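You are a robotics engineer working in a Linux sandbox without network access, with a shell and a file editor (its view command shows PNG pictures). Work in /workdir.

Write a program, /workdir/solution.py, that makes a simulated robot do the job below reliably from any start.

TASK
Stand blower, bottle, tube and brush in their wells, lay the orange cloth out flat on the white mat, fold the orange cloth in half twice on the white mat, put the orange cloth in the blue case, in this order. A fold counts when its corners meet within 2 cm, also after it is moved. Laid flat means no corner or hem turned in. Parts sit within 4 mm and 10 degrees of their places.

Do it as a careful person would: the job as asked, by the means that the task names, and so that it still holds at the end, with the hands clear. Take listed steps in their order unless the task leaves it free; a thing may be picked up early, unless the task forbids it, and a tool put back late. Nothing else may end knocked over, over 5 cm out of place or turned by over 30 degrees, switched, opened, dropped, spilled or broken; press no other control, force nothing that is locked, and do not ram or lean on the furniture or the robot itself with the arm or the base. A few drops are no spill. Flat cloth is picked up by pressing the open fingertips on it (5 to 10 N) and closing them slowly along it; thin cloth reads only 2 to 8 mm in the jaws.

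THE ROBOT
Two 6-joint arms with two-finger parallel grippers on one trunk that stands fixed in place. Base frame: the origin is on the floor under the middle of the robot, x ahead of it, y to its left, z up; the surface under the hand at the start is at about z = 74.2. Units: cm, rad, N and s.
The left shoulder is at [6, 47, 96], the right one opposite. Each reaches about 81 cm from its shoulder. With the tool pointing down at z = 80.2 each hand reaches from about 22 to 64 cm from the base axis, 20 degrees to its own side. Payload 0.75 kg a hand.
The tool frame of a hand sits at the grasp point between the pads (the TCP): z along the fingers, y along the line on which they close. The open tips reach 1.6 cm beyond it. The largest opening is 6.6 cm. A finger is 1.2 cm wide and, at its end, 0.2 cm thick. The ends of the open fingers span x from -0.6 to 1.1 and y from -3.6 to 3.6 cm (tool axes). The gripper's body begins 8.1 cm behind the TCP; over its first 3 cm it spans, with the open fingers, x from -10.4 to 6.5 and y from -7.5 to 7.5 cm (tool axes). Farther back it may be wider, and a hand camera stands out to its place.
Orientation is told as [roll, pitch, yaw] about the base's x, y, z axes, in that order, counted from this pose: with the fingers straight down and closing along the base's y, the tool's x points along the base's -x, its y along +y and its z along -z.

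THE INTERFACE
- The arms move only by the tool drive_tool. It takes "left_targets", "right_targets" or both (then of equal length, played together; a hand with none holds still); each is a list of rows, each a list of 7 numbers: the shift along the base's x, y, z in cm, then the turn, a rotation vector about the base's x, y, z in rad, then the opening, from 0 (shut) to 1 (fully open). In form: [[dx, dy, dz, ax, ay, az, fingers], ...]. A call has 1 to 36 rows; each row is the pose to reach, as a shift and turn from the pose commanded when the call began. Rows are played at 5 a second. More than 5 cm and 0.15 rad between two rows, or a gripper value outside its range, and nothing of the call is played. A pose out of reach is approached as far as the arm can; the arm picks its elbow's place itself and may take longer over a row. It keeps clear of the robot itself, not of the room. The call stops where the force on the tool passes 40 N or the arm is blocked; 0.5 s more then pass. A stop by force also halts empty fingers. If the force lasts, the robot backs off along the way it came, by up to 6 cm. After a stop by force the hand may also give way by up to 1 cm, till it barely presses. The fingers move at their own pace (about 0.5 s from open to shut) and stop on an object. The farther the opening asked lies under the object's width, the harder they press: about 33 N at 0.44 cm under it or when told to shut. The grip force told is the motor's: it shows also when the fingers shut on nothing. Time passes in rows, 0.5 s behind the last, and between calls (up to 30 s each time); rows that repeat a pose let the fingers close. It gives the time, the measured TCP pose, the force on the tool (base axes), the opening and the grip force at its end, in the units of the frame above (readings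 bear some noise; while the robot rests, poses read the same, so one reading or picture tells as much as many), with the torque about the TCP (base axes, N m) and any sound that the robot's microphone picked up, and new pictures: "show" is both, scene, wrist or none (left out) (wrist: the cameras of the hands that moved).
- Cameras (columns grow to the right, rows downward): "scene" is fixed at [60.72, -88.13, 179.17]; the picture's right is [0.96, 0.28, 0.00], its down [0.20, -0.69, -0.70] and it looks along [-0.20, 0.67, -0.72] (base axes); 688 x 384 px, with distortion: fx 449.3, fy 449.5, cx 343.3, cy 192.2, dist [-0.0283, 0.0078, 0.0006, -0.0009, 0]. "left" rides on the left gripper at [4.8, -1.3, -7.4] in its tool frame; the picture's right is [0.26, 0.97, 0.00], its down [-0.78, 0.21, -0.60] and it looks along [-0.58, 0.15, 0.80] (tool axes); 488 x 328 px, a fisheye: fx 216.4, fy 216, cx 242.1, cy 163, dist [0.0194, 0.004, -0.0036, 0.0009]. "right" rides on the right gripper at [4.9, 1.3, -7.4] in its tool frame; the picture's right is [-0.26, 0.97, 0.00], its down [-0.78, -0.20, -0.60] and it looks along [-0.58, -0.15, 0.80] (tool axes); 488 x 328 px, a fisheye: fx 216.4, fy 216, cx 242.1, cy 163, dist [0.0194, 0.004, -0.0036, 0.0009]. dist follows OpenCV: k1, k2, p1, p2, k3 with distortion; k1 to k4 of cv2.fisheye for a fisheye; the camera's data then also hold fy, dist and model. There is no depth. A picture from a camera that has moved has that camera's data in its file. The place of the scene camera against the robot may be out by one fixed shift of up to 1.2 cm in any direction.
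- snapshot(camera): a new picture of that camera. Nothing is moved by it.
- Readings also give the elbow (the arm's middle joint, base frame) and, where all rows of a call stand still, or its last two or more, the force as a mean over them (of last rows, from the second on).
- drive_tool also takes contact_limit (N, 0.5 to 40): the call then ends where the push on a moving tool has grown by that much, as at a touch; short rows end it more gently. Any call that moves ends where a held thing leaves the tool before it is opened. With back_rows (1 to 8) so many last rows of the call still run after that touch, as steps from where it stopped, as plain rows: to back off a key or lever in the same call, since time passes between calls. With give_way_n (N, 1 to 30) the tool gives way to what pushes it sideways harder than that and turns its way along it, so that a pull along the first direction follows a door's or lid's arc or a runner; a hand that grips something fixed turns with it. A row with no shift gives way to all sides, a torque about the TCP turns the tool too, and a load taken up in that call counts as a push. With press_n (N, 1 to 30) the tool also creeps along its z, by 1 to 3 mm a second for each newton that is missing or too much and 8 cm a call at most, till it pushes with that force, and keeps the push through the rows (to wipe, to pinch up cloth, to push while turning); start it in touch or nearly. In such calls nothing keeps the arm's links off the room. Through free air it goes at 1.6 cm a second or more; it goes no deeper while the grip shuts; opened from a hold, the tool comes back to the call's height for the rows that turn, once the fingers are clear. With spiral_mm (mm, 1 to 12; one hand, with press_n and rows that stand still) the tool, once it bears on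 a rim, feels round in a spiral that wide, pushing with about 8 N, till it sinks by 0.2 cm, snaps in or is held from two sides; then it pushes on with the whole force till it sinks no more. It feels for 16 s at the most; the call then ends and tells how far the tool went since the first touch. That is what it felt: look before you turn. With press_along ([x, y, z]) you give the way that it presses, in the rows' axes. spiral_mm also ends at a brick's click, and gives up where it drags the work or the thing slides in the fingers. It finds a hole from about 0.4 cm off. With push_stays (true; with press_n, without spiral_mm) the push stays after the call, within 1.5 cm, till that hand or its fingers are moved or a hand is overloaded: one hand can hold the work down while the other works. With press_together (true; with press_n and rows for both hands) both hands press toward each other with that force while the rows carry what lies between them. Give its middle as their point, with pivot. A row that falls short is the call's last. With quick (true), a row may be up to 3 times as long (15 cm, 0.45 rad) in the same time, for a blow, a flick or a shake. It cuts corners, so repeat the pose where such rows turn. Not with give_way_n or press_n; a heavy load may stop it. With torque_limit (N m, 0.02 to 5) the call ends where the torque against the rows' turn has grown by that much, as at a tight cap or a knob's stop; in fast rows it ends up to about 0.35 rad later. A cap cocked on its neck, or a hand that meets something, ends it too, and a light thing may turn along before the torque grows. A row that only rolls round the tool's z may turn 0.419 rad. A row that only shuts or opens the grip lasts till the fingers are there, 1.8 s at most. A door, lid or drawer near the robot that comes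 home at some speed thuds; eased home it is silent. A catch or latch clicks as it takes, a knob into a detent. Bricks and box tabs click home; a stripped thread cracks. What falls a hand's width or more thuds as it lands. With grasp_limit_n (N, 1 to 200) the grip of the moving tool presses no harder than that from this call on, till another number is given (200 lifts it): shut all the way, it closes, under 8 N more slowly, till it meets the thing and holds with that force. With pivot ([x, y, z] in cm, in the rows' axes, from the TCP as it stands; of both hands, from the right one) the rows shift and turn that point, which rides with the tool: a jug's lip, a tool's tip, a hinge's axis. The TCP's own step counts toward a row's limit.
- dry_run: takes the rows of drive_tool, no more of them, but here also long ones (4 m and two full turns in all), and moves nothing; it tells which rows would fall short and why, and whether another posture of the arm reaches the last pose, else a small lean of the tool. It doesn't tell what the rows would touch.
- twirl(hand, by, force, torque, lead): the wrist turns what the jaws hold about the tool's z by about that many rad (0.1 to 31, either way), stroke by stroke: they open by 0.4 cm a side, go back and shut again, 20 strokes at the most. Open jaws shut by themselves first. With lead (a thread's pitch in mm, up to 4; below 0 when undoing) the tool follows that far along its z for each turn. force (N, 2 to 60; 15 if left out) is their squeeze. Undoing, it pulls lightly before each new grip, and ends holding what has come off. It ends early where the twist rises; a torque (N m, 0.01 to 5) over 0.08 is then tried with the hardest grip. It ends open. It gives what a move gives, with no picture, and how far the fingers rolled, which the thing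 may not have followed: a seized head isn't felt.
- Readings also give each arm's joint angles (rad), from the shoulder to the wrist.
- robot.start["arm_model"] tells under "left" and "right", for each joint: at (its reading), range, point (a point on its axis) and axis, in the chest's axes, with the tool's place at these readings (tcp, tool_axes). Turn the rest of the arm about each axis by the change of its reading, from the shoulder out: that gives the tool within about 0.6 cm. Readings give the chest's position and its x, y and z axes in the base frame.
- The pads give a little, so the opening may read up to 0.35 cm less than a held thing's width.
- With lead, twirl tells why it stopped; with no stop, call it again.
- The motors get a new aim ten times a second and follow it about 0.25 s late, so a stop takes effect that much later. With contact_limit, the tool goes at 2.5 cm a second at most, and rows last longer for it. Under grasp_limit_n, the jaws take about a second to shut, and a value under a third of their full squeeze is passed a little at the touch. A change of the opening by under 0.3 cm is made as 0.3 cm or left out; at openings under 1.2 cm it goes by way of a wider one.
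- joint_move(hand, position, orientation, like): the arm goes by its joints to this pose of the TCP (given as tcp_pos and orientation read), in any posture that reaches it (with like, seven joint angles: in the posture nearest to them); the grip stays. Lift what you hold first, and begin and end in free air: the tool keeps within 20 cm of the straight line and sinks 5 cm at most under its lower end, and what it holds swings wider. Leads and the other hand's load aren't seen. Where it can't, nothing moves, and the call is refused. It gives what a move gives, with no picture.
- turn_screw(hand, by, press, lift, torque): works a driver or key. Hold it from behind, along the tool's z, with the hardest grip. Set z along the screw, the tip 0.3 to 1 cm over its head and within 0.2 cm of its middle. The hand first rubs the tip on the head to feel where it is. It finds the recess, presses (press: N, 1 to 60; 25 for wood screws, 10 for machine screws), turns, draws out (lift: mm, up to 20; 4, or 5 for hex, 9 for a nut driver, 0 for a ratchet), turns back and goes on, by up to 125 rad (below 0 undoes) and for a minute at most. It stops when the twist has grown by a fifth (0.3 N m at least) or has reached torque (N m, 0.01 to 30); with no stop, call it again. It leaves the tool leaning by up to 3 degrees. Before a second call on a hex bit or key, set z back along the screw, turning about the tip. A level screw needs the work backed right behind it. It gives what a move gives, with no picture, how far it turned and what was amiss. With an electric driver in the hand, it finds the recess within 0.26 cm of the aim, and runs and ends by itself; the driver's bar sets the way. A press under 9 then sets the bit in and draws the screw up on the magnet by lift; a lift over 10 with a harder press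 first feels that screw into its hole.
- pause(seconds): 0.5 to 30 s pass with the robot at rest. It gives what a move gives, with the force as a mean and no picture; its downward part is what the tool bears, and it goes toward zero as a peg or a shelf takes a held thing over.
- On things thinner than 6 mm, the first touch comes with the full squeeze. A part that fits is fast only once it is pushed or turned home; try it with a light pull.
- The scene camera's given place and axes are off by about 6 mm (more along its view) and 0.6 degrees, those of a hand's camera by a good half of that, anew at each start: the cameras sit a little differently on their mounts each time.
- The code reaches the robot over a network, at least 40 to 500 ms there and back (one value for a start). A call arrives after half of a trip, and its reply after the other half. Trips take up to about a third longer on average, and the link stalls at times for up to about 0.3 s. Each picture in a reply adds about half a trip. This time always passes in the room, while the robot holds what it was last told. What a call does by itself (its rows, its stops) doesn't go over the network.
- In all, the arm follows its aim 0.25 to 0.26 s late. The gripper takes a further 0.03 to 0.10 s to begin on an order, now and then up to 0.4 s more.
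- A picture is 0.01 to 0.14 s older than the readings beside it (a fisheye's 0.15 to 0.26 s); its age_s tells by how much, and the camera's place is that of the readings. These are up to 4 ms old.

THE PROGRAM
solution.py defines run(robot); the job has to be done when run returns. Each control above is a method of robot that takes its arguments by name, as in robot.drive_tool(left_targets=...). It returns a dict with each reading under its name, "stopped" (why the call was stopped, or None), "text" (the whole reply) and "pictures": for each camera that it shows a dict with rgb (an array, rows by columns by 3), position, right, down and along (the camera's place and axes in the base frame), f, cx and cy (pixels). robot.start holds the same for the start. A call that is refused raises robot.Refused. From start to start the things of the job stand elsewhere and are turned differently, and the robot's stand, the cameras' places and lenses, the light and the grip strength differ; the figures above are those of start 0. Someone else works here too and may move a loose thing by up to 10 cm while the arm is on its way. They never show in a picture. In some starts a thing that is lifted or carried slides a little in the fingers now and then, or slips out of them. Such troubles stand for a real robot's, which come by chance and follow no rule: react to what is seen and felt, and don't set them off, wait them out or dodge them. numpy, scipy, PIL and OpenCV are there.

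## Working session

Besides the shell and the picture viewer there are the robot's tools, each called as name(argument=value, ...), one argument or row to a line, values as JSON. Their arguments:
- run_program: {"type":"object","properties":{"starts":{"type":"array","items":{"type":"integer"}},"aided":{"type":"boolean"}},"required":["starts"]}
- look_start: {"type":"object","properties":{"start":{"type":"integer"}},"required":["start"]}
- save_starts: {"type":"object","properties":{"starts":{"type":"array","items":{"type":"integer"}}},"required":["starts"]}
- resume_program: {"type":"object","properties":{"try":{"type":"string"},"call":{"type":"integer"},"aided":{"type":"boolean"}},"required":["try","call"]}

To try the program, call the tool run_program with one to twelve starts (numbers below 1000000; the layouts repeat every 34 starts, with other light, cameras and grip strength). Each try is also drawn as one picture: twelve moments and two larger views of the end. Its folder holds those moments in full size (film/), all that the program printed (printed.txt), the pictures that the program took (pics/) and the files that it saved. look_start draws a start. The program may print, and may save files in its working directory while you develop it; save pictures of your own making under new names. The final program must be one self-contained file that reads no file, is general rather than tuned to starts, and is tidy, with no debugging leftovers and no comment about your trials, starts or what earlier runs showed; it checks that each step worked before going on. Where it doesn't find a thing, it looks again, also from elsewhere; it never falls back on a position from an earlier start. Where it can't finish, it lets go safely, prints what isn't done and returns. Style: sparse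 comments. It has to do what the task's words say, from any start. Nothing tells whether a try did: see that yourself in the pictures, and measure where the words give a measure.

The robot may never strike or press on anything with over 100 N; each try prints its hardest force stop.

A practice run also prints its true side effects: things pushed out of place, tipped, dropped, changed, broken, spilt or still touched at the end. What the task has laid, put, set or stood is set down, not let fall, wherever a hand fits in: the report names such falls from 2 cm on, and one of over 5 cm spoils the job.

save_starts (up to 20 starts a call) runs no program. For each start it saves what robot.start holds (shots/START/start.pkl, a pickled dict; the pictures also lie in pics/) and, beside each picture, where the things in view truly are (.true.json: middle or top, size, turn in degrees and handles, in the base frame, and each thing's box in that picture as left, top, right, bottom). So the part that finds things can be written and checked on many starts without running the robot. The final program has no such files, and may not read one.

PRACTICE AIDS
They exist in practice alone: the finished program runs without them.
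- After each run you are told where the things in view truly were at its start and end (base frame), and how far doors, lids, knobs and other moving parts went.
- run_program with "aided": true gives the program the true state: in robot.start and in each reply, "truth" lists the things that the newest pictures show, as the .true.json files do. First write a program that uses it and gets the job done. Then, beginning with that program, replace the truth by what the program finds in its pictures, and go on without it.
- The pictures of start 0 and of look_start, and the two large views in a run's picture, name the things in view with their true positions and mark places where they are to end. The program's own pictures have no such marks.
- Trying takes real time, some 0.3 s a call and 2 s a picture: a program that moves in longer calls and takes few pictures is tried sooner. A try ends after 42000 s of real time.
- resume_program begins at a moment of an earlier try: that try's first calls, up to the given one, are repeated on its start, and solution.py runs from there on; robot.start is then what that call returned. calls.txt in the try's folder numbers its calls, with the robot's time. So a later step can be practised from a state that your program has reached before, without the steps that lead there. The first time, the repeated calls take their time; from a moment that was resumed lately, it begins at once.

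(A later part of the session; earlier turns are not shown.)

```bash
cd /workdir; for s in 214 223 219 215; do echo == $s; tac runs/285_start$s/log.txt | sed '/STEP second_fold/q' | tac | grep -v "  down \|closing\|  on \|shoved\|  ends" | cut -c1-200 | tail -n +9; done
```

```text
== 214
  back     0:(-20.2 9.2 5.7) 1:(3.7 11.8 0.7) 2:(3.9 11.4 0.7) 3:(-20.3 9.0 5.6) max 24.8 [0.24, 0.16] R (-20.5 -2.6 3.1) L (-20.7 7.2 2.9) top 79.9 [56.5, -24.7]
  HELD [ 0.59 -0.19 -3.21  0.72 -0.11 -3.4 ] apart 0.24 0.24
  top_     0:(-8.1 9.3 10.3) 1:(3.6 11.8 0.7) 2:(3.9 11.4 0.7) 3:(-8.2 9.1 10.1) max 15.5 [0.24, 0.16] R (-7.9 -2.8 7.7) L (-8.0 7.1 7.7) top 84.6 [56.5, -24.7]
  seen [ 4.19 11.58] [ 5.9  -1.78]
  down_    0:(0.8 11.6 4.5) 1:(3.6 11.8 0.7) 2:(3.9 11.4 0.7) 3:(0.6 11.2 4.4) max 5.0 [0.24, 0.16] R (2.6 -0.2 2.0) L (0.8 9.3 1.9) top 79.0 [56.5, -24.7]
  FOLDED   0:(5.2 11.6 0.8) 1:(3.7 11.8 0.6) 2:(3.9 11.5 0.5) 3:(4.9 10.3 1.1) max 2.0 [3.48, 3.44] R (7.0 -0.3 7.9) L (5.5 9.6 8.0) top 77.0 [56.5, -24.7]
  case [ 41.89 -33.58   0.04   0.04] 0.72
SEEN 13 886.1 area 215 True (0.26, 77.0) 0:0.83 1:0.00 2:0.00 3:0.42*0 4:0.56
   shape 2 [14.24 14.51 15.78 14.69] [0.2  1.21 0.7  0.92] 0.45 CALL [548]
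   true mid [52.76 12.17] 0:(0.8 0.3 0.8) 1:(-0.7 0.5 0.6) 2:(-0.5 0.2 0.5) 3:(0.5 -1.0 1.1) pairs [1.53 0.37 1.67 1.37 1.34 1.98] [] top 77.0
STEP slide
  case [ 41.94 -33.61   0.04   0.05] 0.62
SEEN 14 911.9 area 216 True (0.26, 76.9) 0:0.89 1:0.00 2:0.00 3:0.68*0 4:0.60
   shape 2 [14.28 14.69 15.85 14.51] [0.18 1.23 0.74 0.71] 0.35 CALL [562]
   true mid [52.83 11.02] 0:(0.8 0.3 0.8) 1:(-0.8 0.5 0.6) 2:(-0.5 0.1 0.5) 3:(0.5 -1.1 1.1) pairs [1.62 0.51 1.67 1.46 1.35 2.12] [] top 76.9
RISE [ 5.4  10.58] 0.78 true [-0.1  -0.08  0.8 ] [-1.7   0.12  0.6 ] [-1.4  -0.28  0.5 ] [-0.4  -1.48  1.1 ]
STEP stow
  slid     0:(5.3 10.4 0.9) 1:(3.8 10.5 0.6) 2:(4.0 10.2 0.5) 3:(5.0 9.1 1.2) max 1.9 [0.0, 4.0] R (-6.9 5.6 1.7) L (1.1 3.7 0.5) top 77.0 [56.5, -24.7]
  slid     0:(5.3 10.4 0.9) 1:(3.8 10.5 0.6) 2:(4.0 10.2 0.5) 3:(5.0 9.1 1.2) max 1.9 [0.0, 3.96] R (-6.2 3.8 1.7) L (1.1 3.7 0.5) top 77.2 [56.5, -24.7]
  spine    0:(5.0 10.6 0.6) 1:(3.5 10.6 0.5) 2:(3.8 10.3 0.4) 3:(4.6 9.3 1.2) max 1.8 [0.0, 0.56] R (-5.5 0.9 0.6) L (1.1 3.7 0.6) top 77.1 [56.5, -24.7]
  case off [-1.21 -0.12  0.01 -0.05]
  turned   0:(-15.3 -11.1 0.6) 1:(-15.6 -12.4 0.4) 2:(-15.2 -12.2 0.4) 3:(-14.2 -11.3 1.0) max 1.9 [0.0, 0.32] R (-8.3 -19.9 6.5) L (-17.5 37.0 26.6) top 84.1 [56.5, -24.7]
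  in       0:(-13.1 -27.4 1.0) 1:(-13.3 -28.7 0.8) 2:(-13.1 -28.7 0.6) 3:(-11.9 -27.2 1.4) max 2.1 [0.0, 0.32] R (-5.3 -37.7 1.6) L (-17.5 37.0 26.6) top 79.2 [56.5, -24.7]
  STOWED   0:(-13.1 -27.4 1.1) 1:(-13.3 -28.6 0.8) 2:(-13.1 -28.6 0.6) 3:(-11.9 -27.3 1.5) max 2.0 [0.0, 3.0] R (-5.5 -41.6 7.8) L (-17.5 37.0 26.6) top 77.1 [56.5, -24.7]
  case [ 41.97 -33.6    0.04  -0.06] 0.62
SEEN 15 992.6 area 223 True (0.25, 77.1) 0:0.24 1:0.35 2:0.30 3:0.77*0
   shape 2 [15.11 15.44 14.77 14.6 ] [-0.12  0.55  0.49  0.56] 0.28 CALL [605]
   true mid [ 35.48 -27.1 ] 0:(-0.2 0.6 1.1) 1:(-0.4 -0.6 0.8) 2:(-0.2 -0.6 0.6) 3:(1.0 0.7 1.5) pairs [1.25 0.28 1.98 1.27 1.3  2.03] [(0.0, 25.8)] top 77.1
DONE 995.7 [606]
== 223
  back     0:(8.2 8.3 0.8) 1:(-17.6 5.1 3.1) 2:(-17.6 6.6 4.6) 3:(7.7 7.9 0.4) max 26.1 [0.23, 0.18] R (-17.5 -5.6 3.0) L (-17.6 4.1 3.0) top 79.0 [51.7, -19.5]
  HELD [ 0.89 -0.05 -0.54  1.67 -0.33 -2.49] apart 2.12 0.23
  top_     0:(8.2 8.3 0.8) 1:(-4.8 5.2 7.8) 2:(-5.1 6.8 9.0) 3:(7.7 7.9 0.4) max 15.7 [0.23, 0.18] R (-4.8 -5.6 7.9) L (-4.8 4.1 7.8) top 83.8 [51.7, -19.5]
  seen [8.74 8.16] [10.08 -5.87]
  down_    0:(8.0 8.5 0.7) 1:(5.3 7.0 1.8) 2:(5.0 8.6 3.1) 3:(7.5 8.0 0.4) max 3.8 [0.23, 0.18] R (6.7 -3.5 2.1) L (5.4 5.9 1.9) top 77.8 [51.7, -19.5]
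  FOLDED   0:(8.0 8.5 0.5) 1:(7.6 7.3 0.9) 2:(8.5 8.0 0.8) 3:(7.6 8.1 0.2) max 1.3 [3.54, 3.5] R (11.0 -3.6 7.5) L (10.1 6.3 8.0) top 77.4 [51.7, -19.5]
  case [ 37.25 -27.97   0.     0.14] 0.65
SEEN 19 1240.1 area 212 True (0.25, 77.4) 0:0.83 1:0.03 2:0.01 3:0.10*3 4:0.57
   shape 2 [14.39 14.49 15.   14.57] [0.25 1.07 0.97 0.34] 0.7 CALL [641]
   true mid [51.8 13.6] 0:(0.1 0.5 0.5) 1:(-0.3 -0.7 0.9) 2:(0.6 0.0 0.8) 3:(-0.3 0.1 0.2) pairs [1.33 1.14 1.09 0.64 0.77 1.06] [] top 77.4
STEP slide
  case [ 37.28 -28.04   0.01   0.1 ] 0.65
SEEN 20 1269.2 area 212 True (0.26, 77.4) 0:0.89 1:0.04 2:0.01 3:0.15*3 4:0.32
   shape 2 [14.32 14.6  15.1  14.47] [0.19 0.99 1.12 0.3 ] 0.74 CALL [655]
   true mid [51.65 10.9 ] 0:(0.0 0.5 0.5) 1:(-0.3 -0.7 0.9) 2:(0.6 0.0 0.9) 3:(-0.4 0.1 0.2) pairs [1.3  1.14 1.22 0.64 0.88 1.07] [] top 77.4
RISE [8.77 6.  ] 0.85 true [-0.97 -0.2   0.5 ] [-1.27 -1.4   0.9 ] [-0.37 -0.7   0.9 ] [-1.37 -0.6   0.2 ]
STEP stow
  slid     0:(7.9 5.8 0.5) 1:(7.6 4.5 1.0) 2:(8.1 5.9 0.9) 3:(7.5 5.3 0.2) max 1.5 [0.0, 3.98] R (-3.0 0.2 1.6) L (5.0 -0.8 0.5) top 77.4 [51.7, -19.5]
  slid     0:(7.9 5.8 0.5) 1:(7.6 4.5 1.0) 2:(8.1 5.9 0.9) 3:(7.4 5.3 0.2) max 1.5 [0.0, 3.93] R (-2.5 -1.2 1.6) L (5.0 -0.8 0.5) top 77.4 [51.7, -19.5]
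  spine    0:(7.6 5.9 0.4) 1:(7.3 4.7 0.9) 2:(7.2 6.1 0.6) 3:(7.2 5.3 0.2) max 1.4 [0.0, 0.39] R (-1.0 -4.4 0.7) L (4.9 -1.0 0.6) top 77.7 [51.7, -19.5]
  case off [ 0.19  0.27 -0.05 -0.1 ]
  turned   0:(-14.8 -11.0 0.4) 1:(-13.8 -11.5 1.1) 2:(-15.1 -11.0 0.6) 3:(-14.5 -11.5 0.2) max 1.5 [0.0, 0.3] R (-8.3 -19.2 6.3) L (-12.9 32.4 26.8) top 84.2 [51.7, -19.5]
  in       0:(-12.4 -27.3 0.7) 1:(-11.5 -28.0 1.0) 2:(-13.0 -27.1 0.6) 3:(-12.1 -27.8 0.4) max 1.8 [0.0, 0.3] R (-5.4 -36.9 2.0) L (-12.9 32.4 26.8) top 79.8 [51.7, -19.5]
  STOWED   0:(-12.4 -27.0 0.7) 1:(-11.5 -27.8 1.0) 2:(-13.0 -26.9 0.6) 3:(-12.1 -27.6 0.4) max 1.8 [0.0, 3.06] R (-5.9 -40.7 8.0) L (-12.9 32.4 26.8) top 76.6 [51.7, -19.5]
  case [ 37.28 -27.93   0.     0.22] 0.68
SEEN 21 1348.9 area 233 True (0.26, 76.6) 0:0.90 1:0.38 2:0.78 3:0.33*2
   shape 2 [14.88 15.94 15.5  14.81] [0.11 0.41 0.46 0.46] 0.27 CALL [692]
   true mid [ 31.62 -21.7 ] 0:(-0.1 0.3 0.7) 1:(0.8 -0.5 1.0) 2:(-0.8 0.4 0.6) 3:(0.1 -0.3 0.4) pairs [1.24 1.79 1.16 0.73 0.62 0.87] [(0.0, 24.1)] top 76.6
DONE 1351.9 [693]
== 219
  back     0:(-19.8 9.2 5.3) 1:(4.9 11.6 0.7) 2:(5.6 11.3 0.1) 3:(-20.3 9.2 4.4) max 26.3 [0.23, 0.18] R (-20.6 -3.0 2.9) L (-20.3 7.0 3.1) top 79.5 [56.5, -24.4]
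  HELD [ 1.5  -0.26 -2.02  1.12  0.06 -2.93] apart 1.03 0.23
  top_     0:(-7.7 9.5 9.6) 1:(4.9 11.6 0.7) 2:(5.5 11.3 0.1) 3:(-8.1 9.4 8.6) max 16.4 [0.23, 0.18] R (-7.6 -2.9 7.8) L (-7.9 7.1 7.6) top 84.1 [56.5, -24.4]
  seen [ 5.46 11.44] [ 7.85 -1.93]
  down_    0:(2.4 11.4 3.9) 1:(5.4 11.5 1.2) 2:(5.9 11.2 0.2) 3:(2.0 11.3 2.9) max 5.1 [0.23, 0.18] R (4.7 -0.6 2.2) L (2.2 9.0 2.1) top 78.5 [56.5, -24.4]
  FOLDED   0:(6.3 11.2 1.0) 1:(5.5 11.5 0.8) 2:(5.8 11.2 0.1) 3:(4.5 11.5 1.8) max 2.2 [3.48, 3.48] R (9.0 -0.3 8.6) L (6.9 9.5 8.0) top 76.3 [56.5, -24.4]
  case [ 41.56 -32.61   0.     0.19] 0.65
SEEN 49 2569.4 area 214 True (0.26, 76.3) 0:0.72 1:0.83 2:0.65*2 3:0.90
   shape 2 [14.62 14.41 14.96 14.65] [0.49 0.27 0.49 0.21] 0.15 CALL [1250]
   true mid [53.67 12.26] 0:(0.8 -0.2 1.0) 1:(-0.0 0.1 0.8) 2:(0.3 -0.2 0.1) 3:(-1.0 0.1 1.8) pairs [0.88 0.82 2.16 1.99 1.03 1.41] [] top 76.3
STEP slide
  case [ 41.57 -32.58   0.     0.14] 0.7
SEEN 50 2600.3 area 215 True (0.27, 76.2) 0:0.72 1:0.88 2:0.60*2 3:0.83
   shape 2 [14.72 14.56 14.9  14.63] [0.51 0.26 0.48 0.19] 0.14 CALL [1264]
   true mid [53.29 11.04] 0:(0.8 -0.1 0.9) 1:(-0.0 0.2 0.8) 2:(0.4 -0.1 0.1) 3:(-1.0 0.1 1.8) pairs [0.86 0.86 2.21 2.02 0.89 1.42] [] top 76.2
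RISE [ 5.86 10.28] 1.76 true [ 0.04 -0.28  0.9 ] [-0.76  0.02  0.8 ] [-0.36 -0.28  0.1 ] [-1.76 -0.08  1.8 ]
STEP iron_stack
  ironed   0:(5.6 10.5 0.8) 1:(5.1 10.4 0.6) 2:(5.4 10.0 0.1) 3:(4.2 10.4 1.4) max 1.8 [4.24, 6.47] R (-17.2 -38.4 26.6) L (4.8 7.7 5.5) top 75.6 [56.5, -24.4]
  case [ 41.57 -32.64   0.    -0.02] 0.68
SEEN 51 2644.2 area 216 True (0.27, 75.6) 0:0.80 1:0.89 2:0.86*2 3:0.93
   shape 2 [14.59 14.71 14.95 14.57] [0.43 0.26 0.36 0.12] 0.12 CALL [1283]
   true mid [53.22 11.24] 0:(0.5 0.2 0.8) 1:(0.0 0.1 0.6) 2:(0.3 -0.3 0.1) 3:(-0.9 0.1 1.4) pairs [0.55 0.71 1.81 1.53 0.88 1.2 ] [] top 75.6
RISE [ 5.68 10.42] 1.06 true [-0.08  0.08  0.8 ] [-0.58 -0.02  0.6 ] [-0.28 -0.42  0.1 ] [-1.48 -0.02  1.4 ]
STEP stow
  slid     0:(5.6 10.4 0.9) 1:(5.1 10.3 0.6) 2:(5.5 9.9 0.1) 3:(4.2 10.2 1.4) max 1.9 [0.0, 4.03] R (-6.1 5.3 1.7) L (1.8 3.0 0.5) top 76.4 [56.5, -24.4]
  slid     0:(5.6 10.4 0.9) 1:(5.1 10.3 0.6) 2:(5.5 9.9 0.1) 3:(4.2 10.2 1.4) max 1.9 [0.0, 4.0] R (-5.9 3.6 1.6) L (1.8 3.0 0.5) top 76.4 [56.5, -24.4]
  spine    0:(5.4 10.5 0.8) 1:(4.9 10.3 0.5) 2:(5.3 10.0 0.1) 3:(4.0 10.2 1.4) max 1.8 [0.0, 0.73] R (-4.5 0.1 0.5) L (1.7 2.9 0.5) top 76.9 [56.5, -24.4]
  case off [ 0.17 -0.25  0.04  0.02]
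  turned   0:(-14.8 -10.0 0.6) 1:(-14.8 -10.5 0.4) 2:(-14.3 -10.4 0.1) 3:(-14.8 -10.9 1.3) max 1.4 [0.0, 0.29] R (-8.1 -19.0 6.4) L (-17.1 36.9 27.1) top 84.3 [56.5, -24.4]
  in       0:(-12.8 -25.7 1.1) 1:(-12.7 -26.1 0.8) 2:(-12.5 -26.1 0.3) 3:(-12.8 -26.7 1.9) max 1.7 [0.0, 0.29] R (-5.7 -36.9 1.5) L (-17.1 36.9 27.1) top 79.4 [56.5, -24.4]
  STOWED   0:(-12.8 -25.7 1.1) 1:(-12.7 -26.1 0.9) 2:(-12.5 -26.1 0.3) 3:(-12.8 -26.9 1.9) max 1.8 [0.0, 3.02] R (-6.0 -40.6 7.7) L (-17.1 36.9 27.1) top 76.1 [56.5, -24.4]
  case [ 41.61 -32.63   0.     0.15] 0.6
SEEN 52 2731.7 area 227 True (0.26, 76.1) 0:0.79 1:0.46 2:0.65 3:0.93*2
   shape 2 [14.85 15.33 15.   15.  ] [0.28 0.35 0.11 0.14] 0.16 CALL [1320]
   true mid [ 35.44 -25.29] 0:(-0.1 0.5 1.1) 1:(-0.0 0.1 0.9) 2:(0.2 0.1 0.3) 3:(-0.1 -0.7 1.9) pairs [0.46 0.63 1.81 1.44 0.94 1.28] [(0.0, 24.7)] top 76.1
DONE 2735.1 [1321]
== 215
  back     0:(-12.0 6.4 4.1) 1:(13.8 6.5 0.5) 2:(13.6 6.1 0.3) 3:(-12.1 5.8 4.6) max 26.2 [0.26, 0.25] R (-12.2 -6.2 3.0) L (-12.1 3.5 3.0) top 79.2 [46.7, -19.6]
  HELD [ 1.42 -0.27 -2.37  2.16 -0.07 -2.18] apart 0.79 0.26
  top_     0:(0.7 6.4 8.5) 1:(13.8 6.5 0.5) 2:(13.6 6.1 0.3) 3:(0.2 5.8 9.1) max 16.1 [0.26, 0.25] R (0.5 -6.3 7.9) L (0.4 3.5 7.8) top 84.0 [46.7, -19.6]
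  seen [14.07  6.26] [14.93 -7.42]
  down_    0:(10.8 7.1 2.6) 1:(13.8 6.5 0.6) 2:(13.6 6.1 0.3) 3:(10.2 6.5 3.2) max 4.5 [0.26, 0.25] R (11.7 -5.4 2.0) L (10.4 4.2 1.8) top 78.1 [46.7, -19.6]
  FOLDED   0:(12.9 7.5 0.3) 1:(13.8 6.6 0.4) 2:(13.6 6.1 0.2) 3:(12.9 7.1 1.3) max 1.6 [3.51, 3.5] R (16.3 -5.4 8.2) L (15.3 4.5 7.8) top 76.0 [46.7, -19.6]
  case [ 32.17 -27.93   0.01  -0.19] 0.57
SEEN 12 926.8 area 217 True (0.26, 76.0) 0:0.67 1:0.40 2:0.22*0 3:0.70
   shape 2 [15.26 14.73 14.55 14.51] [0.61 0.69 0.37 0.24] 0.22 CALL [519]
   true mid [52.03 12.59] 0:(-0.4 0.7 0.3) 1:(0.5 -0.2 0.4) 2:(0.3 -0.7 0.2) 3:(-0.4 0.3 1.3) pairs [1.28 0.57 1.64 1.08 1.57 1.37] [] top 76.0
STEP slide
  case [ 32.15 -27.92   0.01  -0.1 ] 0.55
SEEN 13 953.9 area 216 True (0.26, 75.9) 0:0.66 1:0.46 2:0.21*0 3:0.66
   shape 2 [15.2  14.76 14.5  14.46] [0.67 0.63 0.39 0.18] 0.12 CALL [533]
   true mid [51.78 11.42] 0:(-0.5 0.7 0.3) 1:(0.5 -0.2 0.4) 2:(0.3 -0.8 0.1) 3:(-0.5 0.2 1.3) pairs [1.28 0.7  1.75 1.08 1.62 1.4 ] [] top 75.9
RISE [13.21  5.86] 1.25 true [-0.61  0.44  0.3 ] [ 0.39 -0.36  0.4 ] [ 0.19 -0.96  0.1 ] [-0.61  0.04  1.3 ]
STEP iron_stack
  ironed   0:(12.6 7.2 0.3) 1:(13.6 6.1 0.3) 2:(13.5 5.6 0.1) 3:(12.5 6.9 1.0) max 1.9 [4.24, 6.6] R (-7.9 -43.8 26.6) L (11.9 3.5 5.7) top 75.9 [46.7, -19.6]
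  case [ 32.13 -27.94   0.01  -0.15] 0.57
SEEN 14 997.5 area 216 True (0.27, 75.9) 0:0.59 1:0.42 2:0.25*0 3:0.79
   shape 2 [15.1  14.98 14.41 14.48] [0.65 0.52 0.47 0.16] 0.11 CALL [556]
   true mid [51.78 12.22] 0:(-0.5 0.8 0.3) 1:(0.5 -0.3 0.3) 2:(0.4 -0.8 0.1) 3:(-0.6 0.5 1.0) pairs [1.49 0.55 1.87 0.77 1.85 1.53] [] top 75.9
RISE [13.17  6.87] 0.84 true [-0.57  0.33  0.3 ] [ 0.43 -0.77  0.3 ] [ 0.33 -1.27  0.1 ] [-0.67  0.03  1.  ]
STEP stow
  slid     0:(12.8 7.0 0.2) 1:(13.8 5.9 0.3) 2:(13.6 5.4 0.1) 3:(12.6 6.7 1.0) max 1.9 [0.0, 4.0] R (1.6 1.7 1.6) L (9.4 -0.9 0.6) top 76.4 [46.7, -19.6]
  slid     0:(12.7 7.0 0.2) 1:(13.8 6.0 0.3) 2:(13.6 5.4 0.1) 3:(12.6 6.8 1.0) max 1.9 [0.0, 3.96] R (2.0 -0.4 1.7) L (9.4 -0.9 0.6) top 76.4 [46.7, -19.6]
  spine    0:(12.4 6.9 0.3) 1:(13.5 6.0 0.3) 2:(13.4 5.4 0.1) 3:(12.2 6.7 1.0) max 2.0 [0.0, 0.36] R (2.9 -3.3 0.6) L (9.2 -1.1 0.5) top 77.0 [46.7, -19.6]
  case off [ 0.21  0.31 -0.05  0.15]
  turned   0:(-15.3 -10.3 0.2) 1:(-14.1 -9.6 0.3) 2:(-13.6 -9.9 0.1) 3:(-15.1 -10.3 1.0) max 1.8 [0.0, 0.3] R (-8.2 -18.9 6.3) L (-7.9 32.0 26.9) top 84.1 [46.7, -19.6]
  in       0:(-13.5 -26.5 0.4) 1:(-12.4 -25.9 0.5) 2:(-12.0 -26.3 0.3) 3:(-13.2 -26.4 1.2) max 1.5 [0.0, 0.3] R (-5.9 -37.2 1.2) L (-7.9 32.0 26.9) top 79.2 [46.7, -19.6]
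  STOWED   0:(-13.5 -26.5 0.4) 1:(-12.4 -25.9 0.5) 2:(-12.0 -26.2 0.3) 3:(-13.2 -26.5 1.2) max 1.5 [0.0, 3.04] R (-6.2 -40.7 7.6) L (-7.9 32.0 26.9) top 76.2 [46.7, -19.6]
  case [ 32.15 -27.92   0.01  -0.09] 0.5
SEEN 15 1073.5 area 229 True (0.27, 76.2) 0:0.88 1:0.66 2:0.26 3:0.31*0
   shape 2 [14.66 15.53 15.77 14.54] [0.15 0.35 0.79 0.15] 0.08 CALL [593]
   true mid [ 25.96 -20.51] 0:(-0.7 -0.2 0.4) 1:(0.4 0.4 0.5) 2:(0.8 0.1 0.3) 3:(-0.4 -0.2 1.2) pairs [1.26 0.54 1.53 0.85 1.53 1.22] [(0.0, 17.9)] top 76.2
DONE 1076.1 [594]
```

```bash
cd /workdir; cat z7.py; python3 z7.py 284 285; cat z6.py; python3 z6.py 267 284 285
```

```text
import sys,glob,re
import numpy as np
def P(l): return np.array([[float(x) for x in m.split()] for m in re.findall(r'\d:\(([^)]*)\)',l)])
def H(l): return [np.array([float(x) for x in m.split()]) for m in re.findall(r'[RL] \(([^)]*)\)',l)]
F=lambda v:'('+' '.join('%4.1f'%x for x in v)+')'
rows=[]
for d in sorted(sum([glob.glob(f'runs/{a}*') for a in sys.argv[1:]],[])):
    L=open(d+'/log.txt').read().split('\n')
    for i,l in enumerate(L):
        if l.startswith('  FOLDED'):
            g=lambda t:[x for x in L[:i] if x.startswith('  '+t)][-1]
            sh,top,dn,fo=g('shut '),g('top_'),g('down_'),l
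            p=P(sh); k=np.argsort(p[:,0]); n=sorted(k[:2],key=lambda j:P(g('pinched  '))[j,2]); f=k[2:]
            seen=[float(x) for x in re.search(r'\[([^\]]*)\]',g('seen'))[1].split()]
            ref=P(dn)[f,0].max()
            dx=P(fo)[n,0].mean()-P(fo)[f,0].max()
            rows.append((dx,d[5:8]+d[14:],'dx',F(P(fo)[n,0]-P(fo)[f,0].max()),'shut',*[F(p[j]-H(sh)[1]) for j in n],'down',*[F(P(dn)[j]-H(dn)[1]) for j in n],'hand %.1f seen %.1f botmove %.1f'%(H(dn)[1][0]-ref,seen[0]-ref,P(fo)[f,0].max()-ref)))
for r in sorted(rows): print('%4.1f'%r[0],*r[1:])
-3.1 284210 dx (-6.4  0.2) shut (-3.0 -1.4  1.5) (-0.9  1.6  1.5) down (-3.4 -10.7 -1.3) ( 0.3  2.0  1.1) hand -2.9 seen 0.1 botmove 0.0
-1.0 285218 dx (-0.9 -1.0) shut (-1.4  1.8  1.5) (-0.8  1.7  1.2) down (-0.2  2.2  1.3) ( 0.0  1.9  0.7) hand -3.4 seen 0.2 botmove 0.0
-0.9 285215 dx (-0.9 -0.9) shut (-1.2  2.1  1.4) (-0.6  2.5  1.7) down (-0.2  2.3  1.4) ( 0.4  2.9  0.8) hand -3.4 seen 0.3 botmove 0.0
-0.8 284202 dx (-0.7 -0.9) shut (-1.5  2.1  1.5) (-0.9  2.2  1.8) down (-0.2  2.4  1.6) ( 0.2  2.8  1.0) hand -3.4 seen -0.2 botmove 0.0
-0.7 284208 dx (-0.9 -0.5) shut (-1.4  1.9  1.5) (-1.3  1.4  1.6) down (-0.2  2.1  1.5) ( 0.0  1.7  1.5) hand -3.5 seen -0.1 botmove 0.2
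-0.6 284204 dx (-0.6 -0.7) shut (-1.2  2.0  1.4) (-0.4  2.7  1.2) down (-0.3  2.3  1.4) ( 0.3  2.8  0.5) hand -2.9 seen 0.4 botmove 0.0
-0.5 285219 dx ( 0.3 -1.3) shut (-2.3  2.0  2.6) (-1.6  2.1  1.9) down (-0.2  2.1  3.3) (-0.3  2.3  2.4) hand -3.5 seen 0.0 botmove 0.0
-0.5 285221 dx (-1.1  0.1) shut (-1.4  1.8  1.7) (-1.5  1.8  2.3) down (-0.2  2.1  1.7) ( 0.1  2.3  2.0) hand -3.6 seen -0.3 botmove 0.0
-0.5 285216 dx (-0.8 -0.1) shut (-1.5  1.8  1.8) (-1.4  1.3  1.8) down ( 0.0  1.9  1.6) ( 0.2  1.8  1.9) hand -3.5 seen -0.1 botmove 0.1
-0.5 285219 dx (-1.1  0.2) shut (-1.7  2.0  2.0) (-1.6  2.2  2.2) down (-0.2  2.2  2.3) ( 0.2  2.8  2.0) hand -3.4 seen 0.2 botmove 0.0
-0.4 285222 dx (-0.7 -0.2) shut (-1.3  1.8  1.6) (-1.2  2.1  1.8) down (-0.1  1.8  1.6) ( 0.3  2.5  1.3) hand -3.3 seen -0.0 botmove 0.0
-0.4 284203 dx (-0.3 -0.5) shut (-1.5  2.0  1.7) (-0.6  2.5  1.8) down (-0.1  2.2  1.8) ( 0.4  2.9  0.8) hand -3.0 seen 0.1 botmove 0.0
-0.4 285219 dx (-1.3  0.5) shut (-0.8  2.0  1.3) (-1.4  1.7  2.3) down (-0.2  2.3  0.8) ( 0.2  2.4  1.8) hand -3.7 seen -0.4 botmove -0.1
-0.2 284202 dx (-0.1 -0.2) shut (-1.3  1.8  1.7) (-0.9  1.7  1.9) down (-0.2  2.0  1.4) ( 0.1  2.3  1.3) hand -2.9 seen -0.1 botmove 0.0
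-0.2 284205 dx (-0.1 -0.2) shut (-1.6  1.6  1.8) (-1.3  1.3  1.7) down (-0.1  1.9  1.9) ( 0.1  1.8  1.6) hand -2.9 seen 0.0 botmove 0.0
 0.0 284200 dx (-0.7  0.7) shut (-1.4  1.6  1.6) (-1.3  1.9  2.0) down (-0.2  1.9  1.7) ( 0.0  2.4  1.5) hand -3.0 seen -0.1 botmove 0.0
 0.1 285223 dx (-0.4  0.5) shut (-0.1  0.9  0.4) (-1.2  2.3  1.5) down (-0.1  1.1 -0.1) (-0.4  2.7  1.2) hand -2.6 seen 0.7 botmove 0.0
 0.1 284206 dx (-0.6  0.8) shut (-1.2  2.0  1.8) (-1.7  2.1  2.4) down (-0.1  2.4  2.1) ( 0.4  2.8  2.6) hand -3.3 seen -0.5 botmove 0.0
 0.2 284200 dx (-0.3  0.7) shut (-1.4  2.3  1.6) (-1.5  2.1  2.4) down (-0.4  2.7  1.5) ( 0.1  2.6  2.1) hand -2.6 seen 0.2 botmove 0.1
 0.3 285220 dx (-0.2  0.9) shut (-1.3  2.2  1.4) (-1.4  2.3  2.0) down (-0.3  2.3  1.4) ( 0.1  2.7  1.7) hand -2.9 seen 0.3 botmove 0.0
 0.4 285217 dx ( 0.1  0.6) shut (-1.4  1.8  1.5) (-1.2  2.1  1.7) down ( 0.0  2.1  1.6) ( 0.0  2.6  1.3) hand -2.9 seen 0.6 botmove 0.0
 0.4 285212 dx ( 0.1  0.8) shut (-1.5  1.4  1.7) (-1.3  2.0  2.1) down (-0.1  2.0  1.8) ( 0.2  2.7  1.9) hand -2.9 seen 0.1 botmove 0.0
 0.4 284206 dx ( 0.2  0.7) shut (-1.7  2.2  2.4) (-1.4  1.5  2.5) down ( 0.3  2.4  2.8) ( 0.5  2.2  2.5) hand -3.5 seen -0.2 botmove 0.0
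 0.5 284211 dx (-0.1  1.0) shut (-1.5  1.9  1.8) (-1.7  0.5  1.8) down (-0.2  2.3  2.0) ( 0.0  1.1  2.4) hand -2.9 seen 0.1 botmove 0.0
 0.6 284207 dx ( 0.2  1.0) shut (-1.3  1.9  1.7) (-1.8  1.3  2.0) down (-0.1  2.2  1.8) ( 0.0  1.8  2.0) hand -2.8 seen 0.2 botmove -0.1
 0.7 284206 dx ( 0.7  0.7) shut (-1.9  1.9  2.6) (-1.3  0.6  2.2) down ( 0.3  2.0  3.0) ( 0.4  1.3  2.6) hand -3.4 seen -0.4 botmove 0.0
 0.9 284204 dx ( 0.2  1.7) shut (-2.3  2.2  2.3) (-2.2  0.4  1.9) down (-0.4  2.6  2.5) ( 0.0  1.3  2.6) hand -2.6 seen -0.3 botmove 0.0
 1.0 284209 dx ( 0.5  1.4) shut (-1.0  1.8  1.8) (-1.3  1.5  2.3) down ( 0.0  2.3  1.6) ( 0.3  2.1  2.1) hand -2.7 seen 0.3 botmove 0.2
 1.2 285214 dx ( 1.0  1.3) shut (-2.0  1.6  2.1) (-2.1  1.6  2.4) down (-0.2  1.9  2.5) ( 0.0  2.3  2.6) hand -3.1 seen 0.3 botmove 0.0
 1.2 284201 dx ( 0.9  1.5) shut (-1.6  2.2  1.6) (-1.3  2.5  2.0) down (-0.1  2.2  1.6) ( 0.2  2.8  1.5) hand -2.8 seen 0.1 botmove 0.0
 1.5 284208 dx ( 1.0  2.0) shut (-1.8  1.8  2.2) (-2.0  1.6  2.5) down (-0.1  1.8  2.2) ( 0.2  1.7  2.8) hand -2.8 seen 0.1 botmove 0.0
 2.1 284206 dx ( 1.4  2.8) shut (-1.6  2.1  2.2) (-2.4  1.8  2.7) down ( 0.0  2.7  2.5) ( 0.2  2.4  3.3) hand -3.3 seen -0.5 botmove 0.0
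from lib import *
import sys,glob,re
Q=[];Hf=[]
for d in sorted(sum([glob.glob(f'runs/{a}*') for a in sys.argv[1:]],[])):
    L=open(d+'/log.txt').read().split('\n'); prev=''
    for i,l in enumerate(L):
        if l.startswith('STEP'): prev=l.split()[1]
        m=re.match(r'SEEN (\d+) \S+ area (\d+)',l)
        if not m: continue
        sh=next((x for x in L[i:i+4] if x.startswith('   shape')),None)
        if not sh: continue
        folds=int(sh.split()[1])
        if folds==0 or prev not in('slide',): continue
        n=load(d+'/note%02d'%int(m[1])); own=n['own']
        if own is None: continue
        own=np.array(own); o=Outline(n['views'],n['centre']); c=o.corners(); s=norm(np.roll(c,-1,0)-c)
        if folds==2:
            D=own[:,None]-own
            Q.append((np.ptp(own[:,0]),d[5:]+':'+m[1],'dx %.1f dy %.1f all %.1f'%(np.ptp(own[:,0]),np.ptp(own[:,1]),norm(D).max()),np.round(o.sides(),1),np.round(s,1),'diag %.1f'%norm(c[2]-c[0]),int(o.area),np.round(o.dents()[0],1)))
        else:
            k=np.argsort(own[:,0]); a,b=own[k[:2]],own[k[2:]]
            Hf.append((np.ptp(a[:,1]),d[5:]+':'+m[1],'near %.1f %.1f far %.1f %.1f'%(*np.ptp(a[:,:2],axis=0),*np.ptp(b[:,:2],axis=0)),np.round(o.sides(),1),np.round(s,1),int(o.area),np.round(o.dents()[0],1)))
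for T in (Q,Hf):
    for r in sorted(T,key=lambda r:r[0]): print(*r[1:])
    print()
284_start205:12 dx 0.1 dy 0.6 all 0.9 [14.8 14.7 14.7 14.6] [14.8 14.6 14.7 14.6] diag 20.8 215 [0.4 0.2 0.5 0.5]
267_start134:22 dx 0.2 dy 0.6 all 0.7 [15.  14.5 15.2 14.6] [15.  14.6 15.1 14.6] diag 20.9 218 [0.4 0.7 0.4 0.7]
267_start136:12 dx 0.3 dy 0.8 all 0.9 [14.7 14.6 15.1 14.7] [14.8 14.5 15.  14.6] diag 20.8 217 [0.2 0.4 0.4 0.5]
285_start222:18 dx 0.4 dy 0.8 all 1.4 [14.9 14.2 15.4 14.6] [15.  14.1 15.2 14.4] diag 20.8 215 [0.3 0.5 0.9 0.7]
284_start204:28 dx 0.7 dy 1.3 all 1.4 [14.9 15.8 15.  14.3] [14.8 15.6 14.9 14.5] diag 21.1 220 [0.4 1.1 0.5 0.4]
285_start217:19 dx 0.7 dy 0.7 all 0.9 [14.9 14.6 15.5 14.7] [15.  14.5 15.4 14.6] diag 21.1 219 [0.4 0.8 0.6 0.7]
267_start138:17 dx 0.8 dy 0.5 all 1.7 [14.9 14.6 15.3 14.5] [14.9 14.6 15.2 14.5] diag 20.9 216 [0.5 0.6 0.8 0.5]
267_start132:11 dx 0.8 dy 0.5 all 1.0 [15.  14.6 15.1 14.7] [14.8 14.4 15.1 14.6] diag 21.0 216 [0.6 1.  0.5 0.4]
284_start202:52 dx 0.9 dy 0.8 all 1.2 [14.8 14.9 15.  14.2] [14.8 14.8 14.9 14.3] diag 20.8 215 [0.4 0.4 0.4 0.7]
284_start208:53 dx 0.9 dy 0.5 all 1.6 [15.2 14.6 13.7 14.7] [14.8 14.6 13.8 14.6] diag 20.6 210 [0.7 0.2 0.2 0.5]
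267_start128:29 dx 1.0 dy 0.9 all 1.9 [15.3 14.5 14.4 14.6] [14.9 14.5 14.4 14.6] diag 20.6 213 [0.5 0.3 0.3 0.8]
285_start215:13 dx 1.0 dy 1.4 all 1.8 [15.2 14.8 14.5 14.4] [15.  14.8 14.6 14.5] diag 20.9 215 [0.6 0.6 0.4 0.2]
285_start218:14 dx 1.0 dy 0.2 all 1.1 [14.9 14.7 15.2 14.6] [15.  14.7 15.3 14.6] diag 21.0 219 [0.2 0.3 0.3 0.6]
285_start220:16 dx 1.0 dy 0.4 all 1.4 [14.9 14.5 15.5 14.5] [15.  14.5 15.4 14.5] diag 21.1 219 [0.5 0.5 0.5 0.6]
285_start223:20 dx 1.0 dy 1.2 all 1.3 [14.4 14.6 15.1 14.5] [14.2 14.6 15.4 14.5] diag 20.6 211 [0.2 1.  1.1 0.3]
284_start200:35 dx 1.1 dy 0.5 all 1.5 [14.9 14.4 15.1 14.6] [14.8 14.5 15.1 14.6] diag 20.9 217 [0.6 0.3 0.2 0.3]
284_start207:12 dx 1.1 dy 0.6 all 1.8 [14.7 14.4 15.4 14.7] [14.9 14.4 15.3 14.7] diag 21.0 217 [0.4 0.7 0.4 0.7]
284_start211:11 dx 1.1 dy 1.7 all 2.0 [14.5 14.7 14.9 14.4] [14.6 14.5 15.1 14.4] diag 20.9 212 [0.5 0.2 0.7 0.5]
285_start221:12 dx 1.1 dy 0.4 all 1.6 [14.7 14.7 15.1 14.7] [14.8 14.6 15.1 14.6] diag 21.0 218 [0.4 0.5 0.5 0.3]
285_start219:33 dx 1.2 dy 1.0 all 2.2 [14.5 14.9 15.4 14.5] [14.4 14.9 15.2 14.6] diag 21.0 218 [0.6 0.5 0.5 0.2]
284_start202:12 dx 1.3 dy 2.1 all 2.6 [15.  14.7 14.9 14.5] [15.  14.6 14.9 14.4] diag 20.7 216 [0.6 0.6 0.4 0.7]
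285_start216:12 dx 1.3 dy 2.2 all 2.6 [14.9 14.4 14.9 14.5] [14.9 14.5 14.9 14.5] diag 20.8 215 [0.5 0.4 0.3 0.4]
267_start137:14 dx 1.3 dy 2.7 all 2.8 [14.7 15.3 15.  14.3] [14.7 15.2 15.  14.5] diag 20.9 216 [0.4 0.9 0.6 0.4]
267_start128:13 dx 1.4 dy 1.4 all 3.2 [14.9 14.7 15.1 14.8] [14.9 14.8 15.  14.7] diag 20.9 218 [0.4 1.4 0.5 0.6]
267_start135:12 dx 1.4 dy 0.4 all 1.9 [14.8 14.6 14.8 14.6] [14.8 14.7 15.  14.6] diag 20.8 215 [0.4 0.2 0.3 0.3]
285_start219:18 dx 1.4 dy 0.8 all 2.5 [13.9 15.  15.3 14.6] [14.3 14.9 15.2 14.6] diag 20.9 214 [0.5 0.3 0.7 0.4]
267_start154:38 dx 1.5 dy 1.0 all 1.8 [14.7 14.3 15.5 14.7] [14.7 14.1 15.2 14.4] diag 21.1 213 [0.6 0.3 1.2 0.6]
284_start200:18 dx 1.5 dy 0.6 all 2.1 [14.6 14.1 15.8 14.7] [14.9 14.2 15.6 14.5] diag 21.0 216 [0.6 0.5 1.  0.6]
284_start201:11 dx 1.6 dy 0.9 all 1.7 [14.6 14.2 15.6 14.4] [14.8 14.1 15.4 14.1] diag 20.7 212 [0.3 1.  0.6 1. ]
285_start214:14 dx 1.6 dy 1.6 all 2.1 [14.3 14.6 15.7 14.6] [14.7 14.5 15.6 14.5] diag 20.9 215 [0.2 1.3 0.7 0.7]
267_start139:33 dx 1.6 dy 1.1 all 2.5 [14.9 14.1 15.5 14.8] [15.  14.  15.5 14.5] diag 21.0 216 [0.6 0.5 1.2 0.8]
284_start209:20 dx 1.6 dy 0.5 all 1.7 [15.1 14.5 15.2 14.6] [15.  14.4 15.1 14.5] diag 21.1 216 [0.7 0.7 0.9 0.4]
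285_start219:50 dx 1.8 dy 0.3 all 2.2 [14.7 14.5 14.8 14.6] [14.7 14.5 15.1 14.5] diag 20.8 215 [0.5 0.2 0.5 0.1]
284_start203:19 dx 1.9 dy 2.7 all 3.0 [14.5 15.1 15.  14.3] [14.7 15.1 15.  14.4] diag 20.8 215 [0.4 0.6 0.3 0.6]
284_start206:53 dx 2.0 dy 2.6 all 3.3 [14.5 15.4 15.8 14.5] [14.3 15.2 15.5 14.6] diag 21.1 223 [0.2 1.2 0.7 0.5]
284_start208:32 dx 2.2 dy 0.6 all 2.3 [14.8 14.3 16.1 14.7] [15.1 14.1 15.7 14.5] diag 20.9 220 [0.2 1.  0.7 0.8]
267_start147:21 dx 2.4 dy 3.5 all 4.3 [14.8 14.7 14.9 14.6] [14.8 14.9 15.  14.6] diag 21.0 217 [0.2 0.8 0.5 0.3]
267_start133:29 dx 2.8 dy 1.8 all 3.1 [15.  14.3 15.2 14.6] [15.1 14.3 15.1 14.4] diag 21.0 216 [0.6 1.  0.6 0.5]
284_start210:18 dx 5.7 dy 14.2 all 14.9 [14.  16.1 14.7 14.4] [14.2 15.9 14.8 14.5] diag 20.7 216 [0.2 0.9 0.2 0.5]

284_start200:33 near 0.0 0.0 far 0.1 0.5 [29.9 14.2 29.3 14.6] [29.9 14.1 29.5 14.2] 424 [0.2 0.3 0.3 0.5]
284_start209:18 near 0.0 0.0 far 0.3 0.5 [29.9 14.1 29.4 14.2] [29.9 14.  29.5 14.1] 419 [0.5 0.4 0.3 0.3]
285_start219:48 near 0.5 0.0 far 0.6 0.4 [29.9 14.4 29.6 14.4] [29.9 14.1 29.8 14.2] 425 [0.6 0.4 0.6 0.4]
285_start219:31 near 0.5 0.1 far 0.2 0.6 [29.8 14.2 29.3 14.4] [29.7 14.1 29.3 14.2] 421 [0.4 0.3 0.3 0.2]
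267_start133:27 near 0.5 0.1 far 1.9 1.7 [30.1 14.  29.5 14.5] [30.  13.9 29.7 14.2] 423 [0.6 0.2 0.3 0.4]
284_start206:18 near 0.5 0.1 far 0.9 0.7 [29.5 14.4 30.  14.3] [29.5 14.2 29.8 13.9] 424 [0.3 0.4 0.6 0.8]
285_start216:10 near 0.7 0.1 far 1.6 2.1 [29.6 14.3 29.3 14.4] [29.6 14.6 29.4 14.2] 422 [0.4 0.3 0.5 0.2]
284_start202:10 near 0.9 0.1 far 1.7 1.7 [29.7 14.3 29.7 14. ] [29.8 14.  29.7 13.9] 418 [0.1 0.1 0.6 0.4]
284_start208:30 near 0.6 0.1 far 0.1 0.5 [29.6 14.  29.9 14.4] [29.7 13.8 29.8 14. ] 420 [ 0.6 -0.   0.5  0.3]
267_start128:27 near 1.2 0.2 far 0.4 0.5 [30.  13.8 29.6 14.5] [30.1 13.9 29.7 14.2] 419 [0.4 0.1 0.4 0.6]
267_start133:12 near 0.3 0.2 far 0.3 0.3 [29.5 14.2 29.8 14.5] [29.6 14.1 29.7 14.4] 424 [0.2 0.3 0.2 0.5]
267_start135:10 near 1.3 0.2 far 0.2 0.2 [29.7 14.4 29.6 14.3] [29.8 14.3 29.6 14.1] 423 [0.4 0.3 0.3 0.6]
284_start201:9 near 0.2 0.2 far 0.3 0.4 [29.7 13.6 29.6 14.3] [29.7 13.3 29.6 14. ] 411 [0.2 0.3 0.4 0.8]
285_start214:12 near 0.3 0.2 far 0.0 0.4 [29.7 14.6 29.7 14.5] [29.7 14.3 29.7 14.3] 429 [0.4 0.2 0.5 0.5]
285_start221:10 near 0.0 0.2 far 0.2 0.4 [29.8 14.3 29.8 14.5] [29.8 14.5 29.7 14.4] 428 [0.4 0.  0.7 0.5]
267_start138:15 near 1.1 0.2 far 0.2 0.2 [29.7 13.9 29.5 14.7] [29.9 13.9 29.7 14.3] 423 [0.2 0.1 0.5 0.8]
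284_start205:10 near 0.9 0.2 far 0.1 0.2 [29.7 14.5 29.6 14.2] [29.9 14.8 29.7 14.3] 427 [0.3 0.1 0.6 0.3]
284_start206:10 near 0.1 0.2 far 0.2 0.3 [29.5 14.3 29.7 14.4] [29.6 14.3 29.5 14.1] 422 [0.2 0.3 0.7 0.7]
284_start211:9 near 0.8 0.2 far 0.1 0.4 [30.  14.3 29.4 14.1] [30.  14.1 29.4 14. ] 421 [0.3 0.4 0.3 0.6]
267_start136:10 near 0.6 0.3 far 0.2 0.1 [29.8 14.7 29.9 14.2] [29.9 14.3 29.9 13.9] 428 [0.5 0.3 0.8 0.4]
284_start200:16 near 0.3 0.3 far 0.2 0.2 [30.  14.2 29.4 14.4] [29.9 13.9 29.6 14.4] 423 [0.4 0.4 0.4 0.4]
284_start204:10 near 0.4 0.3 far 0.1 0.4 [29.9 14.2 29.5 14.6] [29.8 14.1 29.7 14.5] 426 [0.5 0.3 0.3 0.2]
285_start217:17 near 0.4 0.3 far 0.0 0.6 [30.1 14.2 29.6 14.5] [30.  13.9 29.7 14.3] 426 [0.5 0.3 0.4 0.5]
285_start218:12 near 1.0 0.3 far 0.5 0.3 [29.7 14.1 30.2 14.3] [29.8 14.  30.2 14.1] 423 [0.5 0.1 0.4 0.3]
285_start219:16 near 0.1 0.3 far 0.4 0.2 [29.6 14.3 29.4 14.5] [29.8 14.2 29.6 14.1] 424 [0.4 0.3 0.3 0.6]
267_start134:20 near 0.3 0.4 far 0.2 0.4 [29.8 14.1 29.6 14.2] [29.8 13.9 29.6 14.1] 418 [0.2 0.1 0.5 0.7]
285_start212:10 near 0.2 0.4 far 0.2 0.3 [29.8 14.1 29.7 14.3] [29.8 13.9 29.7 14.2] 420 [0.3 0.1 0.5 0.4]
267_start132:9 near 0.3 0.5 far 0.4 0.6 [29.8 14.1 29.5 14.2] [29.9 14.  29.7 14.4] 421 [0.1 0.3 0.2 0.3]
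267_start139:31 near 0.3 0.5 far 1.0 0.5 [30.  14.  30.  14.2] [30.  13.6 30.  14. ] 420 [0.3 0.2 0.9 0.4]
267_start147:19 near 1.1 0.5 far 0.6 3.6 [29.5 14.6 29.7 14.1] [29.7 14.7 29.6 14. ] 423 [0.4 0.6 0.7 0.5]
284_start202:50 near 0.7 0.5 far 0.7 0.3 [29.5 13.7 29.9 13.9] [29.7 13.7 29.9 13.9] 409 [0.1 0.  0.4 0.7]
284_start203:17 near 1.1 0.5 far 2.2 1.8 [29.8 13.8 30.  14.2] [29.9 13.7 30.1 13.7] 416 [0.6 0.  0.4 0.4]
284_start206:36 near 1.0 0.5 far 0.3 0.1 [29.6 14.5 29.5 14.2] [29.5 14.4 29.3 14.4] 422 [0.4 0.3 0.6 0.4]
284_start207:10 near 0.2 0.5 far 0.2 0.3 [29.8 14.2 29.4 14.3] [30.1 13.7 29.8 14.2] 421 [0.3 0.1 0.4 0.5]
285_start220:14 near 0.3 0.5 far 0.1 0.4 [30.  14.1 30.  14.4] [30.1 14.  30.  14. ] 423 [0.3 0.2 0.4 0.9]
285_start222:16 near 0.5 0.5 far 0.3 0.5 [29.9 13.9 29.7 13.7] [30.  14.2 29.5 13.8] 411 [0.2 0.  0.9 0.5]
285_start223:18 near 1.2 0.5 far 0.5 0.4 [29.9 14.4 29.7 14.2] [30.2 14.3 30.  13.8] 425 [0.4 0.4 0.3 0.8]
284_start204:26 near 1.2 0.6 far 0.4 0.2 [29.8 14.5 30.1 13.9] [29.7 14.5 30.  13.9] 423 [0.5 0.2 0.3 0.7]
267_start137:12 near 0.9 0.6 far 1.8 1.6 [29.7 14.6 29.6 14.2] [29.8 14.8 29.7 14.1] 425 [0.4 0.4 0.2 0.6]
284_start206:51 near 0.7 0.6 far 1.7 1.6 [29.8 14.3 29.4 13.9] [29.7 14.2 29.5 13.9] 415 [0.1 0.3 0.6 0.7]
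285_start215:11 near 0.7 0.6 far 0.3 0.5 [29.7 14.6 29.5 14. ] [29.7 14.4 29.6 14. ] 420 [0.2 0.5 0.2 0.5]
267_start128:11 near 0.2 0.7 far 0.1 0.6 [30.1 14.2 29.4 14.6] [30.1 13.9 29.4 14.4] 427 [0.4 0.3 0.3 0.6]
267_start147:41 near 1.7 0.8 far 2.1 2.1 [30.  14.2 29.7 13.7] [30.  14.7 29.7 13.6] 416 [ 0.3 -0.1  0.1  0.9]
284_start208:51 near 0.9 0.8 far 0.5 0.1 [29.6 13.9 30.  13.8] [29.7 13.8 30.  13.5] 410 [0.5 0.  0.4 0.7]
267_start154:36 near 0.3 0.9 far 0.7 0.9 [29.5 14.2 29.8 13.9] [29.8 14.3 29.7 14. ] 417 [0.3 0.2 0.9 0.3]
284_start208:11 near 0.6 1.7 far 0.5 0.3 [29.  14.1 30.1 13. ] [29.2 13.8 29.8 11.9] 395 [1.  0.2 0.4 0.9]
284_start208:18 near 0.6 2.3 far 0.7 0.5 [29.3 13.5 30.3 14.2] [29.3 13.5 29.5 13.2] 408 [ 1.4 -0.1  0.4  1.1]
284_start210:16 near 1.4 3.0 far 0.7 0.7 [29.2 13.9 30.2 14.9] [29.4 13.7 29.7 15. ] 426 [0.2 0.5 0.3 0.9]
```

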